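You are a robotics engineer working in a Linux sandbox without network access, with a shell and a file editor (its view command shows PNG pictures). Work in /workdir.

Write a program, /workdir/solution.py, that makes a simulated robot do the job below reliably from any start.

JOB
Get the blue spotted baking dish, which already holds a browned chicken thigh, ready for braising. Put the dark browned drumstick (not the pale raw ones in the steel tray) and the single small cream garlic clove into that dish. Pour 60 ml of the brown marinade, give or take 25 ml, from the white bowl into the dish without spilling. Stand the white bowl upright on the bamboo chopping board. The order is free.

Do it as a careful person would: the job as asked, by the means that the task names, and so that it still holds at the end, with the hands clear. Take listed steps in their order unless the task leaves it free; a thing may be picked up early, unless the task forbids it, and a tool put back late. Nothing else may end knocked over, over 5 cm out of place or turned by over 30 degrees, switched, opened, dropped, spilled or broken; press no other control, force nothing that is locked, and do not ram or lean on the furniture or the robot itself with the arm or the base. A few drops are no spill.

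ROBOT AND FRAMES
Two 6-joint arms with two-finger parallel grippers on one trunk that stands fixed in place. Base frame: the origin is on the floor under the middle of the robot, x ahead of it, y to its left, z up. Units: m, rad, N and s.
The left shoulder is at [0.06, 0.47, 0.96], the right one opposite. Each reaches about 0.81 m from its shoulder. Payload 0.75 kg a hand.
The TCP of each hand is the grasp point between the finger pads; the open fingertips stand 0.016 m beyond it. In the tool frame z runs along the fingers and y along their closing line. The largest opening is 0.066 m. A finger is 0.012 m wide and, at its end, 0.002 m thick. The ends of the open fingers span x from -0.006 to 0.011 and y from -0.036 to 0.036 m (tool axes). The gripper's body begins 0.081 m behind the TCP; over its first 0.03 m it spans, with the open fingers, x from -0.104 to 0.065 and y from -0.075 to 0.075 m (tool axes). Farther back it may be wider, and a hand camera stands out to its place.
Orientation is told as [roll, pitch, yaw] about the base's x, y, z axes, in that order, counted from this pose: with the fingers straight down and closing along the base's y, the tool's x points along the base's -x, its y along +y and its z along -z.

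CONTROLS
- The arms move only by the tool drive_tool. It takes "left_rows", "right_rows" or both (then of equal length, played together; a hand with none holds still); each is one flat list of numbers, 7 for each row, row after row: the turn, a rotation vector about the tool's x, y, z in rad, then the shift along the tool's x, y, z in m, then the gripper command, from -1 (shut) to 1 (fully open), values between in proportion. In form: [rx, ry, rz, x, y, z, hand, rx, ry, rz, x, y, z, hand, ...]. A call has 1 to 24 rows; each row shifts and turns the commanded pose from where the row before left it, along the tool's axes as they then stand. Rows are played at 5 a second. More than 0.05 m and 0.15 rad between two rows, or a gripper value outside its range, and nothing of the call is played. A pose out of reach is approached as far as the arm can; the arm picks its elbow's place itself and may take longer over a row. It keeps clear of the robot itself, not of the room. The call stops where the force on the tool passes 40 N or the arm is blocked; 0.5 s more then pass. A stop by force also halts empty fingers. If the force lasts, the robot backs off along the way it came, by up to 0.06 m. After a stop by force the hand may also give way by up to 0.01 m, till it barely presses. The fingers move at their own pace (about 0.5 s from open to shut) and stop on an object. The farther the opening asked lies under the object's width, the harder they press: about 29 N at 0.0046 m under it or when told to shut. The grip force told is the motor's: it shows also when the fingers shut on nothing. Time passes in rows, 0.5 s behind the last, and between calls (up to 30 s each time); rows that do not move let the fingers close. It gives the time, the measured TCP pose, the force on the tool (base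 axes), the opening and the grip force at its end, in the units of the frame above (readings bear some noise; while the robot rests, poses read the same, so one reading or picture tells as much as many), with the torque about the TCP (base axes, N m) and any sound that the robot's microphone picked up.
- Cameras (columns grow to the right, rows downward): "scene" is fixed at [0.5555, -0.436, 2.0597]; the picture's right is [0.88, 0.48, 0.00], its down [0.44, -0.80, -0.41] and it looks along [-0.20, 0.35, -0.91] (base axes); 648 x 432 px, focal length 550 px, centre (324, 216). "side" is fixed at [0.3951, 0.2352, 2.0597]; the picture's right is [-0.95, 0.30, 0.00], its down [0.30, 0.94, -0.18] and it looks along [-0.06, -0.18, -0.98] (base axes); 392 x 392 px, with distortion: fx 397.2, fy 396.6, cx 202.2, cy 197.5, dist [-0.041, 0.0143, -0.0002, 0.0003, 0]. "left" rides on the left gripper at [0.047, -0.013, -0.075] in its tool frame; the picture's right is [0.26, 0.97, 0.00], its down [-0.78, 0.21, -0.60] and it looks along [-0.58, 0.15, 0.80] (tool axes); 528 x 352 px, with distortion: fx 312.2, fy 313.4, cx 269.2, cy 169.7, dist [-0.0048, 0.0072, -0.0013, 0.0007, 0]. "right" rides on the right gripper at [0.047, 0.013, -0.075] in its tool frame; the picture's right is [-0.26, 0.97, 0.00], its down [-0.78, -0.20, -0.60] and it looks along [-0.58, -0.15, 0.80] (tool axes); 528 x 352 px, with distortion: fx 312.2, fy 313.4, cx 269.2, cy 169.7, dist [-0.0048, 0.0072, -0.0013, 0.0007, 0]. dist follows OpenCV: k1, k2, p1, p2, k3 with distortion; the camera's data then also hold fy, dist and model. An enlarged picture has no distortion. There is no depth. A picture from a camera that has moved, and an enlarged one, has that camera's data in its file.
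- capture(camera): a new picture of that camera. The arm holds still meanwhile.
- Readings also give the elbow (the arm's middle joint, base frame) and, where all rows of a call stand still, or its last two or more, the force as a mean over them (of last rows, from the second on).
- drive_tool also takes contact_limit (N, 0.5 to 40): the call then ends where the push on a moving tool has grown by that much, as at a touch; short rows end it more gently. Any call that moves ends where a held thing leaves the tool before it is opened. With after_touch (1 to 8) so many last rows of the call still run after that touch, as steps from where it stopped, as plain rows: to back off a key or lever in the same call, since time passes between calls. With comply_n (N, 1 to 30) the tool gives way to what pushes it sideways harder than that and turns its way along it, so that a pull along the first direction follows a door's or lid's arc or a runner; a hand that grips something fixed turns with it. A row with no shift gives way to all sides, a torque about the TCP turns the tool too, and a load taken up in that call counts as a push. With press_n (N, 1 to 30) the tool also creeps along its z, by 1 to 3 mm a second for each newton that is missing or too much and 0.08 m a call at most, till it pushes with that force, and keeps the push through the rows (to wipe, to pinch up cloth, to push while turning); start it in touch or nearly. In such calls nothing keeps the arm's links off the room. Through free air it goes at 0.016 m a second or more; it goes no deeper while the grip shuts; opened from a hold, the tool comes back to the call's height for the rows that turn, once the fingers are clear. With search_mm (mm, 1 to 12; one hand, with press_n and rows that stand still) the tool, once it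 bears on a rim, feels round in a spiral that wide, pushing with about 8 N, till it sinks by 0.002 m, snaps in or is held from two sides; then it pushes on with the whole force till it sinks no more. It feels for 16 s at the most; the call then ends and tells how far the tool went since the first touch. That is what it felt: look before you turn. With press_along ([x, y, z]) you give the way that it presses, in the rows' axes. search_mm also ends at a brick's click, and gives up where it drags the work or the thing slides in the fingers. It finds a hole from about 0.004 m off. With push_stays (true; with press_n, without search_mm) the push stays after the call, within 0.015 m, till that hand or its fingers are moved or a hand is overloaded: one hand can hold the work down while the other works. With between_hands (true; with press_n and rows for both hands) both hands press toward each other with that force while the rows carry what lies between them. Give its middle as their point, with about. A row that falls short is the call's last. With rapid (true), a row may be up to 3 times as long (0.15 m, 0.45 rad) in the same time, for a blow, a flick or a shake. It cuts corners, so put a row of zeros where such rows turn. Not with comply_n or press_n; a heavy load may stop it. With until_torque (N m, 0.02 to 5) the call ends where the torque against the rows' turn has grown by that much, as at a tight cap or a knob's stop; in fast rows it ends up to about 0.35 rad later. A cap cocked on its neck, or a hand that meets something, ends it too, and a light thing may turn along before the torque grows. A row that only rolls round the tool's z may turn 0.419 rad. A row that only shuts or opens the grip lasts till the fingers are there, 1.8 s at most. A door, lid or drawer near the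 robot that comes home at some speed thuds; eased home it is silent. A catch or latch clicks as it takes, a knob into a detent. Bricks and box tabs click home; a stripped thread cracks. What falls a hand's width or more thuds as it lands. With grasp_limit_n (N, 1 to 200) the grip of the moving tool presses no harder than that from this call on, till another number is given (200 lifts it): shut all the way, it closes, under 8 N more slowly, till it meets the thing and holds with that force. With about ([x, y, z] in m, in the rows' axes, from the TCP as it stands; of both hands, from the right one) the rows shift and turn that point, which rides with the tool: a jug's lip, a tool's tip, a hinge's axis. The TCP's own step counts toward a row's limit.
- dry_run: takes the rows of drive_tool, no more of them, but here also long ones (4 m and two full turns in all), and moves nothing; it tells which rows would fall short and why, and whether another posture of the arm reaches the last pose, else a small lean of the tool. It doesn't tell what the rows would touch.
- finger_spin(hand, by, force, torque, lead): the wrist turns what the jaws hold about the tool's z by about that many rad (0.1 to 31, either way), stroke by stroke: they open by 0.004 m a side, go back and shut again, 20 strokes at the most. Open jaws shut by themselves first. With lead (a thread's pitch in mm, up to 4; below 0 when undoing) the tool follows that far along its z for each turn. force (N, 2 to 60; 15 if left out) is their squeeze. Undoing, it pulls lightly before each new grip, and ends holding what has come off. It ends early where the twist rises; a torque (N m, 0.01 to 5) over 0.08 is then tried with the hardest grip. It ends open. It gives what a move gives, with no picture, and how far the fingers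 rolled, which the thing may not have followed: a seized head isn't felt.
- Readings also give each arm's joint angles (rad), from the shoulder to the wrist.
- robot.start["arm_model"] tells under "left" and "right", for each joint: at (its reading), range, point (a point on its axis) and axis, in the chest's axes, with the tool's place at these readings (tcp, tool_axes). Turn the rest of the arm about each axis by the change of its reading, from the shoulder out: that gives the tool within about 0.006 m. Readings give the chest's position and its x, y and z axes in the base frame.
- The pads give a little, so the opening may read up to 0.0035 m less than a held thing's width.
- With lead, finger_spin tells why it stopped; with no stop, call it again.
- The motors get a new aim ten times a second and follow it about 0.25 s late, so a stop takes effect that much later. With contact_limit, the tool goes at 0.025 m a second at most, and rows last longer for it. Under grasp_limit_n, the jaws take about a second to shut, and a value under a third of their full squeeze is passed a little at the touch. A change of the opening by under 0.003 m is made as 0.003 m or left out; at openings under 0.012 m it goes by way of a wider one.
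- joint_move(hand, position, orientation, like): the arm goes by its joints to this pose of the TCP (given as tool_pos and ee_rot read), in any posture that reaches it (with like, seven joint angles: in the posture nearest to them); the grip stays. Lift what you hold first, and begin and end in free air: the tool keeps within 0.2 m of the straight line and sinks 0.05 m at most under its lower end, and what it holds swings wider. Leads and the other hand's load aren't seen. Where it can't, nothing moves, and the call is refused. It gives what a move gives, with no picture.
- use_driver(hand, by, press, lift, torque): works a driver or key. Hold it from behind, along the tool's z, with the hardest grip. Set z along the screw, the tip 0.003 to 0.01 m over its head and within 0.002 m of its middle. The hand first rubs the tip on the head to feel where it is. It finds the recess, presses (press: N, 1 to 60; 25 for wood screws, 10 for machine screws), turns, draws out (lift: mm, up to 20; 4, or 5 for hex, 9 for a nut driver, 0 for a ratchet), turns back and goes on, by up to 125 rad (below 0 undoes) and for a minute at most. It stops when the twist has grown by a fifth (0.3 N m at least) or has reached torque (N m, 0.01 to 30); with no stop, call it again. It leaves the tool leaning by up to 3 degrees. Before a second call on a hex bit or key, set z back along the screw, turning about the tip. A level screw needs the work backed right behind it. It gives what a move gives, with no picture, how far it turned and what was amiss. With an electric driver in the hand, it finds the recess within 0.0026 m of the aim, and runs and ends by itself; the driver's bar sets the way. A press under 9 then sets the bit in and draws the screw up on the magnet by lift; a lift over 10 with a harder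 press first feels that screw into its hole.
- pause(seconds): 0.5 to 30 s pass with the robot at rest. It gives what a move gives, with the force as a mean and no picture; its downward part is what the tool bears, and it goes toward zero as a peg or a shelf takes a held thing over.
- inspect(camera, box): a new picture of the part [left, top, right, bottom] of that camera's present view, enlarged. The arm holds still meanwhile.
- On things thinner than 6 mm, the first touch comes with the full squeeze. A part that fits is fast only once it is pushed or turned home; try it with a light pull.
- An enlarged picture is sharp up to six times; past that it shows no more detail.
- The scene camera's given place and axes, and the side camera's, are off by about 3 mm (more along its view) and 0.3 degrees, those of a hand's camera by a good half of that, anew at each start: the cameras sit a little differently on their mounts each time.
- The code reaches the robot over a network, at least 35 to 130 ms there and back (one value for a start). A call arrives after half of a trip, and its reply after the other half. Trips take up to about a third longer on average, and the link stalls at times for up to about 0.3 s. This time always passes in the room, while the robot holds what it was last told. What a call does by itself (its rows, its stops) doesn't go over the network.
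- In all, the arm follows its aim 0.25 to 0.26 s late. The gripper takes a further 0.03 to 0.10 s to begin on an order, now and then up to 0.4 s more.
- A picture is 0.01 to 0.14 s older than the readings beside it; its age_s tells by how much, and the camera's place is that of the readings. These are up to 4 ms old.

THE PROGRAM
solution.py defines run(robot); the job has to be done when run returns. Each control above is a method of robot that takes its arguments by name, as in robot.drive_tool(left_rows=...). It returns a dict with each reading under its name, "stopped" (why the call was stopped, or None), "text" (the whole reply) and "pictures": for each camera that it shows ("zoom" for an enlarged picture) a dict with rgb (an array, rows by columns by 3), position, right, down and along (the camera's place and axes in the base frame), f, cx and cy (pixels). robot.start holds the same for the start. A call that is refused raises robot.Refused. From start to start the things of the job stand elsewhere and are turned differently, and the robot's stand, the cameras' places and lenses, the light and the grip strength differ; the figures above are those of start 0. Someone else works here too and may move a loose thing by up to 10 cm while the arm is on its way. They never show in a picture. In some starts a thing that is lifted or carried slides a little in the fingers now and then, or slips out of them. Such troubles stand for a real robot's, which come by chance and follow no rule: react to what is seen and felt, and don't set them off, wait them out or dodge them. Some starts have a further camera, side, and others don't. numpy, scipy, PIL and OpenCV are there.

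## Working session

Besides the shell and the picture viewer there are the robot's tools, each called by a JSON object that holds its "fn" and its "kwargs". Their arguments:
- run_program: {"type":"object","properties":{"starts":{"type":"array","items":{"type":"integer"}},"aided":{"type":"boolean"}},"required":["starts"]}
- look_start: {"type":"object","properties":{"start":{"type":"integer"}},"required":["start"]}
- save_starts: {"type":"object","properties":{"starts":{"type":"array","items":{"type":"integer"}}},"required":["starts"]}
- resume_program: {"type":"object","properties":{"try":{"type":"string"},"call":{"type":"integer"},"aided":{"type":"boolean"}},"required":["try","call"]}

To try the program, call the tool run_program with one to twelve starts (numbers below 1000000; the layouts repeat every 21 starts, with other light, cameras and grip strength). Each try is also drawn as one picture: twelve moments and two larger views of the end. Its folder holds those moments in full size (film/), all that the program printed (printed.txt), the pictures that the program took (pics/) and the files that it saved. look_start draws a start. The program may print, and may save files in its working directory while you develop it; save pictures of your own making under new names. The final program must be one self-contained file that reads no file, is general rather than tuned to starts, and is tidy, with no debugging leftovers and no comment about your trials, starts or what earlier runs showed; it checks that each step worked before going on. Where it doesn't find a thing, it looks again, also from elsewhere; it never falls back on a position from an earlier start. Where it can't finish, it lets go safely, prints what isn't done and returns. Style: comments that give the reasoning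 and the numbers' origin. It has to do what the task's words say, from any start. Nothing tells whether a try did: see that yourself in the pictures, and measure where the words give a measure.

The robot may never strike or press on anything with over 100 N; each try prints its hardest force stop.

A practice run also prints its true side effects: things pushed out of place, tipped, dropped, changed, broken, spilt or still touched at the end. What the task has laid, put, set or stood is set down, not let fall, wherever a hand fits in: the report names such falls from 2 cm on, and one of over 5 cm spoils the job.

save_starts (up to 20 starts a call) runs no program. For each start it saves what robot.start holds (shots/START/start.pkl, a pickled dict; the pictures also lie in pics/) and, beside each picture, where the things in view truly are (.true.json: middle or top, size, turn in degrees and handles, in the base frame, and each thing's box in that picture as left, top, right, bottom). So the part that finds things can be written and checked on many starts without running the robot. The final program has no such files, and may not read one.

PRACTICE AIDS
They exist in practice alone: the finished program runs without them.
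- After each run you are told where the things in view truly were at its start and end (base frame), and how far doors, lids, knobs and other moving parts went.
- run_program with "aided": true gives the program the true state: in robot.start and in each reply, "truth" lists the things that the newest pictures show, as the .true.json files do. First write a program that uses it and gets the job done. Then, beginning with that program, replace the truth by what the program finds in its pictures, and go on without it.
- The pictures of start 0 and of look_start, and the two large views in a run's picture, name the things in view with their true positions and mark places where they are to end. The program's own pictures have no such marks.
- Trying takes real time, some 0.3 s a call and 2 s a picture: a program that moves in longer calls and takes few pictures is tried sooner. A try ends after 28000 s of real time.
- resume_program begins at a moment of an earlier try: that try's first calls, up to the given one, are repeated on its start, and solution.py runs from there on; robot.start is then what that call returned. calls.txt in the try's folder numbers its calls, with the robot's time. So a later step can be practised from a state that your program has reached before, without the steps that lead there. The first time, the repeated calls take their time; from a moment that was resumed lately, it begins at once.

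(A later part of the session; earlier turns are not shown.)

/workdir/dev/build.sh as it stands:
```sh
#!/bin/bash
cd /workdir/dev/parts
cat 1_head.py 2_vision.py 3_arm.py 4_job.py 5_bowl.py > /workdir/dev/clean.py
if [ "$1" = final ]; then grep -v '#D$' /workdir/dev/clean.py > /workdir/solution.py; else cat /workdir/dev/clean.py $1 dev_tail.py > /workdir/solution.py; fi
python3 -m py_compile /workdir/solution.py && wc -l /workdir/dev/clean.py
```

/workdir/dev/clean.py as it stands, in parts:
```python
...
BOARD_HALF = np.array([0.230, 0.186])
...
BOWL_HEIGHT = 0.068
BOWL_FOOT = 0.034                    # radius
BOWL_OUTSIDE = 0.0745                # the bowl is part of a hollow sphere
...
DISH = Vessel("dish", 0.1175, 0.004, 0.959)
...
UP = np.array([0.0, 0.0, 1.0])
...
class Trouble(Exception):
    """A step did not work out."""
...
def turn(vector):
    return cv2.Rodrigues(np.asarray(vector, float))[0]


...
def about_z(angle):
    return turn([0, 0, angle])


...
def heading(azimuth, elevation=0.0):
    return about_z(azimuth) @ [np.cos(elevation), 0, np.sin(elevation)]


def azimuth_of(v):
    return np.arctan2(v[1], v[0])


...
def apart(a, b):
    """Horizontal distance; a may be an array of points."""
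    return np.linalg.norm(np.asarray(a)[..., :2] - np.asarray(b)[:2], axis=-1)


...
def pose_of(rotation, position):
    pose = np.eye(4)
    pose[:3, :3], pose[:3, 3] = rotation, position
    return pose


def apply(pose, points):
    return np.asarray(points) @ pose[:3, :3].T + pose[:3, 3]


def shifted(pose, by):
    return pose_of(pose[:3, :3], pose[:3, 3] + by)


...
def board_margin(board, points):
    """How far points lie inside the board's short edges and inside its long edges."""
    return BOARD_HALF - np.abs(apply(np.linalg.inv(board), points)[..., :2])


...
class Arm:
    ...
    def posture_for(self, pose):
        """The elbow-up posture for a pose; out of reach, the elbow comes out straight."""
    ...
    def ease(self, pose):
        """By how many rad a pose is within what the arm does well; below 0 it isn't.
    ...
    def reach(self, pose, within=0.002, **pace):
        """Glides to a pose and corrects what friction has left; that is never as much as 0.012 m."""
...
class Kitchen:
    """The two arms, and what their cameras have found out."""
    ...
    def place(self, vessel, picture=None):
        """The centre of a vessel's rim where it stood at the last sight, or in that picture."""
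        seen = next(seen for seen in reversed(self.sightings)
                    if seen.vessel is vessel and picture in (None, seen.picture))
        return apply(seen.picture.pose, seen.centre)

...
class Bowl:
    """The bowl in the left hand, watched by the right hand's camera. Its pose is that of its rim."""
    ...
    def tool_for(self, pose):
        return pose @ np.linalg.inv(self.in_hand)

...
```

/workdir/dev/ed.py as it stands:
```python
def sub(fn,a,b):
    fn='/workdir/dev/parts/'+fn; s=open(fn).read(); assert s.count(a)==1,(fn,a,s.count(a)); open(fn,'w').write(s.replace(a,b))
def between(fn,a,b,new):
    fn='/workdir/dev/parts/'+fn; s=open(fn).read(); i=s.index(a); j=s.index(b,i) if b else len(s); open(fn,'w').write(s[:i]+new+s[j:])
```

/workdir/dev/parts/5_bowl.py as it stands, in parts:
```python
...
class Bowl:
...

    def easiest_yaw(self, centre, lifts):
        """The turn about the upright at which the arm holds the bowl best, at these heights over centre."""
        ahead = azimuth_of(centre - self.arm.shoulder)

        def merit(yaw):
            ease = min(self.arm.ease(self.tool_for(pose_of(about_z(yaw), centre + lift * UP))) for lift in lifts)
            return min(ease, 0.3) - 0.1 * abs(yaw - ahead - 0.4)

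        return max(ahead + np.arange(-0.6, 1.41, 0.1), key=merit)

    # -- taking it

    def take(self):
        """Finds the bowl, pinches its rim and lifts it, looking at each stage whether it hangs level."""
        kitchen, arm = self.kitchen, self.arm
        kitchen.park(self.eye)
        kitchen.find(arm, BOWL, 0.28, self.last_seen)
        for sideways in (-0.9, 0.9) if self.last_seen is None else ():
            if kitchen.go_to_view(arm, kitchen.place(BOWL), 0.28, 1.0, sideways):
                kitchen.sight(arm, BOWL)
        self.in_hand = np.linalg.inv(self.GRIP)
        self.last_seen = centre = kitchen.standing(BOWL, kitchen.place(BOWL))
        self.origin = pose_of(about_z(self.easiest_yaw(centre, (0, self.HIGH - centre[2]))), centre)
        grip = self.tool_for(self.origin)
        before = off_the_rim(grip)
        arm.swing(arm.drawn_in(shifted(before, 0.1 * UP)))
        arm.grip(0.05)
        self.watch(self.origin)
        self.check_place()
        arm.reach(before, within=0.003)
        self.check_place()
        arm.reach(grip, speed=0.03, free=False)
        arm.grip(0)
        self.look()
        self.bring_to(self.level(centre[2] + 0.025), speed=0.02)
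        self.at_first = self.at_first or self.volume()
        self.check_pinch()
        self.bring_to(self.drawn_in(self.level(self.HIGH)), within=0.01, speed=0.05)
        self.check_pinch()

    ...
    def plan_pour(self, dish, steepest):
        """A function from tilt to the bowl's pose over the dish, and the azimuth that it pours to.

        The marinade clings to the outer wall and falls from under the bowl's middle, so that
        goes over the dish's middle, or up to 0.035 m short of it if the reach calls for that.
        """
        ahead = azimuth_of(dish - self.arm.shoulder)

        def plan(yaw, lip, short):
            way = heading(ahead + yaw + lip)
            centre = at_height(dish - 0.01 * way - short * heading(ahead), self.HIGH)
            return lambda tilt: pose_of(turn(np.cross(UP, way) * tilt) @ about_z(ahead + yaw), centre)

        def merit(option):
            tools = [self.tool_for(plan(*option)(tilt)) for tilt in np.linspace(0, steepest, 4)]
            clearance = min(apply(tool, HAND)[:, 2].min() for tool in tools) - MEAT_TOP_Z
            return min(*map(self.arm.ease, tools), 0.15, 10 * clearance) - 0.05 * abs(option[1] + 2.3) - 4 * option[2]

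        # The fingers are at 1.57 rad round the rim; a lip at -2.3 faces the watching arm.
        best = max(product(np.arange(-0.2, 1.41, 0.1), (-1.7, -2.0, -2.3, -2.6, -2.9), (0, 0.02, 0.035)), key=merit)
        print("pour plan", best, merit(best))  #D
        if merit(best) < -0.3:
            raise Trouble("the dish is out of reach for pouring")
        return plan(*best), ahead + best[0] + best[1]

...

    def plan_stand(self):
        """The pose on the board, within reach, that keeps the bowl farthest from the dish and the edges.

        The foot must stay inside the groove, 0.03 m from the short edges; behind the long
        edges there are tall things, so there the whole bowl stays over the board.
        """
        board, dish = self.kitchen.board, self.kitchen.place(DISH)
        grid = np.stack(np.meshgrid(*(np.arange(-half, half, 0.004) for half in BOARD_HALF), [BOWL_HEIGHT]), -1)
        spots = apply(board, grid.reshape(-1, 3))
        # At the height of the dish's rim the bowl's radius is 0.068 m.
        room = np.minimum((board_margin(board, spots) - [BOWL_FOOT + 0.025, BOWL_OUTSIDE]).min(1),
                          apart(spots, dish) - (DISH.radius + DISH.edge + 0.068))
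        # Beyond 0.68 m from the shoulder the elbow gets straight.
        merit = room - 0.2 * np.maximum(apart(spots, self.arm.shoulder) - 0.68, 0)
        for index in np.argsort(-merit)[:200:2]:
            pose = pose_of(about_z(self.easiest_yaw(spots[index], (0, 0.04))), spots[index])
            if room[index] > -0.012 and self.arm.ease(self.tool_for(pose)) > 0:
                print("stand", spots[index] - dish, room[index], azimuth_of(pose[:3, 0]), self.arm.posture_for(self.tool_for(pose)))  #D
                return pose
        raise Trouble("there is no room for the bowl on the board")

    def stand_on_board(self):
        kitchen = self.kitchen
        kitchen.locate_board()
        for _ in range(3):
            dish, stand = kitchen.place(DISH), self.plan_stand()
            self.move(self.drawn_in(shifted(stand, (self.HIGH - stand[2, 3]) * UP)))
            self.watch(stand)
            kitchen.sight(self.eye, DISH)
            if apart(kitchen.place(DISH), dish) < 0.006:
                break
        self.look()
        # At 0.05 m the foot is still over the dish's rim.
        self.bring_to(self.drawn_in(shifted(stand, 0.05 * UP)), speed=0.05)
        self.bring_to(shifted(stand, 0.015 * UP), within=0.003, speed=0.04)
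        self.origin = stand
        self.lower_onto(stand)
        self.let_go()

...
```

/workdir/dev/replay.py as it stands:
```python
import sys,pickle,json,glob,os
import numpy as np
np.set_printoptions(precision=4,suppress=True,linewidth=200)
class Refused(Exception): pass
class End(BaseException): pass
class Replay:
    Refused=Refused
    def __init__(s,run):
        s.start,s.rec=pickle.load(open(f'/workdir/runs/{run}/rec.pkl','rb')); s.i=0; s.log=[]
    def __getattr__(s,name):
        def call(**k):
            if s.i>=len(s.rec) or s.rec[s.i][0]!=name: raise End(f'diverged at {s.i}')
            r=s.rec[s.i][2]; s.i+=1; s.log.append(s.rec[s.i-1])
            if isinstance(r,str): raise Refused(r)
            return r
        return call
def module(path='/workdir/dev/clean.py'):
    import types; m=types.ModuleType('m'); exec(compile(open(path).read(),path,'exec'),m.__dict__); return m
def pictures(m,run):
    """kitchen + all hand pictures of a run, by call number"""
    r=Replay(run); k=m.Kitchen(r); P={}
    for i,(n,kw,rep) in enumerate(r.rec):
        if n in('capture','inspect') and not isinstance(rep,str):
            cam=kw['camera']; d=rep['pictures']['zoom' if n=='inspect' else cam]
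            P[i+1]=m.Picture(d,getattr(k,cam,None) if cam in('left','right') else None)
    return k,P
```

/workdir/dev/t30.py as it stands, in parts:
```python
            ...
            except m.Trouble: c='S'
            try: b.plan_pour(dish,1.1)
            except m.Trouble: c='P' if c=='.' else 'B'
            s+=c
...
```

```bash
cd /workdir; for s in 115 118; do echo == $s; grep -v '^   #[0-9]* bowl\|^tilt\|^at \|^close\|^put \|^pour plan\|REFUSED' runs/028_start$s/log.txt | sed 's/raw.*fit/fit/' | cut -c1-130 | head -44; done
```

```text
== 115
MODE 0 [ 0.6067 -0.8109  1.3805]
   #4 sight right dish q0.99 fit [ 0.3981 -0.1001  0.9595] [-0.   0.1] off [-0.   0.3  0.2  0.4  0.4  0.5]
   #7 sight right dish q0.98 fit [ 0.4034 -0.0992  0.9593] [-0.   0.3] off [ 0.   0.4  0.2 -0.  -1.   1.6]
   #10 sight right dish q0.88 fit [ 0.4045 -0.1024  0.9587] [-0.  -0.2] off [-0.   0.4  0.2 -0.4 -1.4  2.7]
   #13 sight left dish q0.93 fit [ 0.404  -0.1031  0.9591] [-0.1 -0.1] off [ 0.2  0.   0.  -0.7 -1.1 -1.1]
board [ 0.0682 -0.0288 -0.0411] 1.54 [ 0.404  -0.1031  0.9591]
   #17 sight right dish q1.00 fit [ 0.4042 -0.1002  0.9592] [-0.2  0.5] off [-0.1  0.4  0.2 -0.3 -1.4  2.7]
drumstick [ 0.506  -0.3153  0.936 ] [ 0.8828  0.4698 -0.    ] take [ 0.33  0.63  1.18 -0.    1.32 -0.15] put [-0.008  -0.056  -0.0
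INJECT drag
width 0.018
   #43 sight left dish q0.75 fit [ 0.4599 -0.0518  0.9591] [-0.3  0.2] off [ 0.3 -0.  -0.  -0.7 -1.  -1.6]
dish moved [0.0557 0.0484 0.    ] width 0.0177
   #45 sight left dish q0.77 fit [ 0.4595 -0.0508  0.9582] [-0.3  0.2] off [ 0.3 -0.1 -0.1 -0.7 -1.  -1.9]
dish moved [-0.0004  0.001   0.    ] width 0.0177
   #53 sight right dish q0.96 fit [ 0.4592 -0.052   0.9591] [ 0.5 -0.2] off [ 0.2  0.4  0.2 -0.3 -1.4  2.5]
   #55 sight right dish q0.96 fit [ 0.4598 -0.0521  0.9592] [ 0.3 -0. ] off [ 0.2  0.4  0.2 -0.3 -1.4  2.5]
garlic clove [ 0.3737 -0.2959  0.9245] [0.0011 1.     0.    ] take [ 0.51  0.28  1.71 -0.    1.16 -1.06] put [-0.064  -0.032  -0.0
width 0.0125
   #70 sight left dish q0.55 fit [ 0.4579 -0.0505  0.958 ] [-0.3  0.5] off [ 0.3 -0.1 -0.2 -0.7 -0.6 -2. ]
dish moved [-0.002   0.0017  0.    ] width 0.0123
   #78 sight right dish q0.97 fit [ 0.4585 -0.0505  0.959 ] [ 0.4 -0. ] off [ 0.4  0.4  0.2 -0.3 -1.5  2.5]
   #82 sight left bowl q0.89 fit [0.422  0.2953 0.969 ] [-0.2  2.3] off [ 0.  -0.2 -0.3 -0.4 -1.  -2.4]
   #84 sight left bowl q0.80 fit [0.42   0.2925 0.9687] [-0.5 -0.7] off [ 0.3 -0.1 -0.2 -0.7 -0.7 -2. ]
   #86 sight left bowl q0.81 fit [0.4222 0.2928 0.9696] [-0.2  0.2] off [ 0.3 -0.  -0.2 -0.8 -0.7 -2. ]
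   #90 sight right bowl q0.90 fit [0.4217 0.2909 0.9688] [0.5 0.6] off [ 0.3  0.5  0.1 -0.3 -1.5  2.5]
   #92 sight right bowl q0.90 fit [0.422  0.2905 0.9687] [0.3 0.6] off [ 0.4  0.5  0.1 -0.4 -1.5  2.4]
INJECT bowl moved
injected
   #127 sight left bowl q0.72 fit [0.3744 0.3798 0.968 ] [ 0.8 -0.5] off [ 0.4 -0.  -0.1 -0.9 -0.8 -1.9]
   #131 sight right bowl q0.93 fit [0.3733 0.3785 0.9679] [0.5 0.5] off [ 0.3  0.6 -0.1 -0.3 -1.3  2.3]
   #134 sight right bowl q0.93 fit [0.3746 0.3778 0.9683] [0.3 0.5] off [ 0.3  0.6 -0.2 -0.3 -1.3  2.3]
   #145 sight right dish q0.88 fit [ 0.4599 -0.051   0.9598] [ 0.1 -0.2] off [ 0.3  0.6 -0.2 -0.3 -1.3  2.3]
   #150 sight right dish q0.59 fit [ 0.4598 -0.0502  0.9599] [ 0.1 -0.1] off [ 0.3  0.6 -0.2 -0.3 -1.3  2.3]
poured 0.0 of 130.74727314126955
poured 51.869560374253155 of 130.74727314126955
there is no room for the bowl on the board
   #209 sight right bowl q0.90 fit [0.3834 0.3822 0.9676] [0.3 0.5] off [ 0.3  0.7 -0.2 -0.3 -1.3  2.3]
the bowl does not stand upright on the board
   #212 sight left bowl q1.00 fit [0.3803 0.3844 0.968 ] [-3.1  1.4] off [ 0.4 -0.1 -0.  -0.8 -0.8 -2. ]
   #216 sight right bowl q0.95 fit [0.3804 0.3844 0.9689] [0.2 0.4] off [ 0.4  0.7 -0.3 -0.3 -1.2  2.3]
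   #218 sight right bowl q0.92 fit [0.381  0.3839 0.9684] [0.  0.5] off [ 0.4  0.8 -0.4 -0.3 -1.2  2.2]
there is no room for the bowl on the board
   #242 sight right bowl q0.88 fit [0.3864 0.3863 0.9679] [0.2 0.6] off [ 0.4  0.8 -0.4 -0.3 -1.2  2.2]
the bowl does not stand upright on the board
== 118
MODE 1 [ 0.8991 -0.6767  1.3656]
   #4 sight right dish q0.89 fit [ 0.4007 -0.1069  0.9592] [0.1 0. ] off [-0.   0.  -0.  -0.4 -0.6 -0.8]
   #7 sight right dish q1.00 fit [ 0.4146 -0.1035  0.96  ] [0.3 0.3] off [ 0.   0.2  0.1 -1.2 -3.4  1.2]
   #10 sight right dish q0.82 fit [ 0.415  -0.1043  0.9588] [-0.2  0.2] off [-0.   0.3  0.  -1.2 -3.7  1.9]
   #13 sight left dish q0.92 fit [ 0.4114 -0.1003  0.9591] [-0.   0.1] off [-0.1  0.2 -0.1  0.  -3.   1.3]
board [ 0.0676 -0.0319 -0.0411] 1.55 [ 0.4114 -0.1003  0.9591]
   #19 sight right dish q0.99 fit [ 0.409  -0.0998  0.9589] [-0.6 -0.2] off [ 0.4  0.3  0.  -1.1 -3.6  1.9]
drumstick [ 0.5139 -0.3138  0.936 ] [ 0.8803  0.4744 -0.    ] take [ 0.33  0.66  1.14 -0.    1.34 -0.16] put [-0.008  -0.056  -0.0
width 0.0178
   #34 sight left dish q0.82 fit [ 0.4101 -0.099   0.9588] [0.  0.1] off [-0.1  0.1 -0.1 -0.  -2.7  1.4]
dish moved [0.0011 0.0008 0.    ] width 0.0175
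   #42 sight right dish q1.00 fit [ 0.4092 -0.1     0.959 ] [-0.5 -0.1] off [ 0.4  0.3  0.  -1.  -3.5  1.8]
   #44 sight right dish q0.99 fit [ 0.4089 -0.1011  0.9585] [-0.4 -0.4] off [ 0.5  0.3 -0.  -1.1 -3.4  1.9]
garlic clove [ 0.3804 -0.2972  0.9245] [0.0065 1.     0.    ] take [ 0.5   0.29  1.69 -0.    1.16 -1.07] put [-0.064  -0.028  -0.0
width 0.0122
   #59 sight left dish q0.70 fit [ 0.4083 -0.0992  0.9589] [-0.   0.1] off [-0.2  0.1 -0.1 -0.1 -2.5  1.4]
dish moved [-0.0006  0.0019  0.    ] width 0.0122
   #67 sight right dish q0.98 fit [ 0.4077 -0.1004  0.9585] [-0.4 -0.3] off [ 0.6  0.3 -0.  -1.  -3.3  1.9]
   #72 sight left bowl q0.90 fit [0.3824 0.2304 0.9695] [-0.8  0.3] off [-0.4  0.1 -0.2  0.  -2.6  1.2]
   #74 sight left bowl q0.98 fit [0.3833 0.2311 0.9679] [0.7 2.7] off [-0.7  0.1 -0.3  0.4 -3.1  0.6]
   #76 sight left bowl q0.71 fit [0.3793 0.2304 0.9674] [-0.9 -0.7] off [-0.2  0.2 -0.2 -0.1 -2.3  1.5]
   #78 sight left bowl q0.89 fit [0.381  0.2292 0.9703] [0.4 0. ] off [-0.3  0.1 -0.1 -0.  -2.5  1.4]
   #82 sight right bowl q0.88 fit [0.3805 0.2319 0.9676] [1.4 0.2] off [ 0.5  0.2  0.1 -1.1 -3.5  1.8]
   #84 sight right bowl q0.88 fit [0.3818 0.2309 0.9671] [1.  0.1] off [ 0.6  0.2  0.1 -1.1 -3.5  1.7]
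INJECT drag 2
   #106 sight right dish q0.77 fit [ 0.4225 -0.1424  0.9588] [ 0.4 -0.1] off [ 0.6  0.2  0.1 -1.1 -3.4  1.6]
   #108 sight right dish q0.81 fit [ 0.4228 -0.1421  0.9591] [ 0.4 -0.1] off [ 0.6  0.2  0.1 -1.1 -3.4  1.6]
   #113 sight right dish q0.53 fit [ 0.423  -0.1416  0.9591] [0.3 0.1] off [ 0.6  0.2  0.1 -1.1 -3.5  1.6]
poured 0.0 of 121.20452965161545
poured 48.45231318645281 of 121.20452965161545
stand [0.1411 0.1577 0.0269] 0.02099999999999968 0.26692655245983266 [-0.7531  0.773   1.106   0.5699  0.5245 -1.6386]
   #168 sight right bowl q0.90 fit [0.5654 0.015  0.9858] [-0.8  0.9] off [ 0.6  0.2  0.1 -1.1 -3.5  1.7]
   #170 sight right dish q0.98 fit [ 0.4227 -0.1425  0.9588] [ 0.1 -1.1] off [ 0.6  0.2  0.1 -1.1 -3.5  1.7]
Done, with 48 ml of marinade.
calls 172 time 202.6 cpu 12.647397316
```

```bash
cd /workdir/dev; cat > t31.py <<'E'
from replay import *
m=module(); m.print=lambda *a,**k:None
r=Replay('024_start119'); k=m.Kitchen(r); b=m.Bowl(k)
b.in_hand=b.in_hand@m.pose_of(m.turn([0.19,-0.05,0]),[-.002,.002,-.012])
# reach map of the standing pose: best ease at each place
for x in np.arange(.32,.66,.04):
    print('%.2f'%x,' '.join('%5.2f'%max(b.arm.ease(b.tool_for(m.pose_of(m.about_z(a),[x,y,.986]))) for a in np.arange(-2,1.5,.1)) for y in np.arange(.12,-.3,-.04)))
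print('    ',' '.join('%5.2f'%y for y in np.arange(.12,-.3,-.04)))
for dx,dy in ((.45,0),(.45,-.05),(.45,-.1),(.4,-.05),(.4,-.1)):
    board=m.pose_of(m.about_z(1.54),[dx+.067,dy-.031,.918]); o=[]
    grid=np.stack(np.meshgrid(*(np.arange(-h,h,.004) for h in m.BOARD_HALF),[.068]),-1); spots=m.apply(board,grid.reshape(-1,3))
    mg=m.board_margin(board,spots)
    for short,front in ((.047,.0625),(.047,.047),(.040,.040)):
      s=''
      for d in (0.05,0.1):
        for az in np.arange(12)*np.pi/6:
            dish=np.array([dx,dy,.959])+d*m.heading(az)
            if m.board_margin(board,dish).min()<.09: continue
            ok=(mg[:,0]>short)&(mg[:,1]>np.where(spots[:,0]>board[0,3],.0625,front))&(m.apart(spots,dish)>.1895-.004)&(m.apart(spots,b.arm.shoulder)<.745)
            s+='.' if ok.any() else 'S'
        s+=' '
      o.append(s)
    print(dx,dy,o)
E
python3 t31.py
```

```text
0.32  0.69  0.63  0.56  0.48  0.40  0.45  0.37  0.22 -0.02 -0.40 -0.85
0.36  0.65  0.60  0.49  0.45  0.45  0.41  0.29  0.14 -0.15 -0.75 -0.85
0.40  0.60  0.51  0.45  0.44  0.47  0.37  0.23  0.00 -0.34 -0.85 -0.85
0.44  0.51  0.45  0.42  0.47  0.38  0.27  0.11 -0.17 -0.72 -0.85 -0.85
0.48  0.45  0.42  0.46  0.40  0.31  0.17 -0.06 -0.42 -0.85 -0.85 -0.85
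0.52  0.43  0.46  0.40  0.32  0.19 -0.00 -0.30 -0.85 -0.85 -0.85 -0.85
0.56  0.46  0.41  0.30  0.19  0.02 -0.24 -0.85 -0.85 -0.85 -0.85 -0.85
0.60  0.36  0.30  0.18  0.00 -0.24 -0.74 -0.85 -0.85 -0.85 -0.85 -0.85
0.64  0.24  0.13 -0.05 -0.28 -0.85 -0.85 -0.85 -0.85 -0.85 -0.85 -0.85
      0.12  0.08  0.04 -0.00 -0.04 -0.08 -0.12 -0.16 -0.20 -0.24 -0.28
0.45 0 ['......... ....... ', '......... ....... ', '......... ....... ']
0.45 -0.05 ['......... ....... ', '......... ....... ', '......... ....... ']
0.45 -0.1 ['......... ....... ', '......... ....... ', '......... ....... ']
0.4 -0.05 ['......... ....... ', '......... ....... ', '......... ....... ']
0.4 -0.1 ['......... ....... ', '......... ....... ', '......... ....... ']
```

```bash
cd /workdir/dev; sed -i 's/<.745/<.712/; s/.1895-.004/.1895-.008/' t31.py; python3 t31.py | tail -5
```

```text
0.45 0 ['......... ....... ', '......... ....... ', '......... ....... ']
0.45 -0.05 ['......... ....... ', '......... ....... ', '......... ....... ']
0.45 -0.1 ['......... .SS.... ', '......... ....... ', '......... ....... ']
0.4 -0.05 ['......... ....... ', '......... ....... ', '......... ....... ']
0.4 -0.1 ['......... ....... ', '......... ....... ', '......... ....... ']
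```

```bash
cd /workdir/dev; cat > e33.py <<'E'
from ed import *
between('5_bowl.py','    def easiest_yaw','    # -- taking it','''    def easiest_yaw(self, centre, lift):
        """The turn about the upright at which the arm holds the bowl best, at centre and lift over it."""
        ahead, dish = azimuth_of(centre - self.arm.shoulder), self.kitchen.place(DISH)

        def merit(yaw):
            tool = self.tool_for(pose_of(about_z(yaw), centre))
            ease = min(self.arm.ease(tool), self.arm.ease(shifted(tool, lift * UP)), 0.3)
            # The open outer finger stands 0.045 m beyond the TCP, and must not meet the dish.
            overlap = max(DISH.radius + DISH.edge + 0.045 - apart(tool[:3, 3], dish), 0)
            return ease - 0.1 * abs(yaw - ahead - 0.4) - 20 * overlap

        return max(ahead + np.arange(-0.6, 1.41, 0.1), key=merit)

''')
sub('5_bowl.py','self.easiest_yaw(centre, (0, self.HIGH - centre[2]))','self.easiest_yaw(centre, self.HIGH - centre[2])')
between('5_bowl.py','    def plan_stand','    def stand_on_board','''    def plan_stand(self):
        """The pose on the board, within reach, that keeps the bowl farthest from the dish and the edges.

        The foot should stay inside the groove, 0.02 m from the edges. Behind the board
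        there are tall things, so on that side the whole bowl stays over it.
        """
        board, dish = self.kitchen.board, self.kitchen.place(DISH)
        grid = np.stack(np.meshgrid(*(np.arange(-half, half, 0.004) for half in BOARD_HALF), [BOWL_HEIGHT]), -1)
        spots = apply(board, grid.reshape(-1, 3))
        margins = board_margin(board, spots)
        room = np.min([margins.min(1) - (BOWL_FOOT + 0.02),
                       np.where(spots[:, 0] > board[0, 3], margins[:, 1] - BOWL_OUTSIDE, 1),
                       # At the height of the dish's rim the bowl's radius is 0.066 m.
                       apart(spots, dish) - (DISH.radius + DISH.edge + 0.066)], 0)
        # From 0.68 m off the shoulder the elbow gets straight, and 0.72 m is out of reach.
        distance = apart(spots, self.arm.shoulder)
        merit = room - 0.2 * np.maximum(distance - 0.68, 0) - (distance > 0.72)
        for index in np.argsort(-merit)[:200:2]:
            pose = pose_of(about_z(self.easiest_yaw(spots[index], 0.04)), spots[index])
            if room[index] > -0.008 and self.arm.ease(self.tool_for(pose)) > 0:
                print("stand", spots[index] - dish, room[index], azimuth_of(pose[:3, 0]), self.arm.posture_for(self.tool_for(pose)))  #D
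                return pose
        raise Trouble("there is no room for the bowl on the board")

''')
sub('5_bowl.py','up to 0.035 m short','up to 0.055 m short')
sub('5_bowl.py','(0, 0.02, 0.035)), key=merit)','(0, 0.02, 0.035, 0.055)),\n                   key=merit)')
sub('5_bowl.py','if merit(best) < -0.3:','if merit(best) < -0.45:')
E
python3 e33.py; ./build.sh; python3 - <<'E'
s=open('t30.py').read()
s=s.replace("for d in (0.05,0.1):","dish=np.array([dx,dy,.959]); k.place=lambda v,p=None:dish; m.print=print; b.plan_stand(); b.plan_pour(dish,1.1); m.print=lambda *a,**k:None\n    for d in (0.05,0.1):")
s=s.replace("try: b.plan_pour(dish,1.1)\n","try:\n                t,_=b.plan_pour(dish,1.1); bend=min(b.arm.posture_for(b.tool_for(t(x)))[2] for x in (0,.4,.8))\n                if bend<.7 and c=='.': c=str(int(bend*10))\n")
open('t30.py','w').write(s)
E
python3 t30.py
```

```text
1615 /workdir/dev/clean.py
stand [0.1658 0.124  0.027 ] 0.01750000000000003 0.6433186784438124 [-0.6323  0.7181  1.2184  0.8158  0.6109 -2.0563]
pour plan (np.float64(0.7), -2.3, 0) 0.15
0.45 0 ['.....---....', '....-----...']
stand [0.1658 0.124  0.027 ] 0.01750000000000003 0.48108193813476435 [-0.656   0.7993  1.077   0.6553  0.5674 -1.8087]
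pour plan (np.float64(0.7), -2.3, 0) 0.15
0.45 -0.05 ['.....---....', '....-----...']
stand [0.1658 0.124  0.027 ] 0.01750000000000003 0.2239081891725515 [-0.6445  0.9136  0.8716  0.2725  0.531  -1.2819]
pour plan (np.float64(1.0000000000000002), -2.6, 0.02) 0.036677264439967064
0.45 -0.1 ['.....---....', '..S.-----PPP']
stand [0.1658 0.124  0.027 ] 0.017500000000000085 0.6359151638708768 [-0.7771  0.6982  1.2524  0.8896  0.6982 -2.2122]
pour plan (np.float64(0.6000000000000001), -2.3, 0) 0.15
0.4 -0.05 ['.....---....', '....-----...']
stand [0.1658 0.124  0.027 ] 0.01750000000000003 0.3774999610497303 [-0.7602  0.7711  1.1266  0.6769  0.551  -1.8345]
pour plan (np.float64(0.9000000000000001), -2.6, 0) 0.13499999999999998
0.4 -0.1 ['.....---....', '....-----.6.']
```

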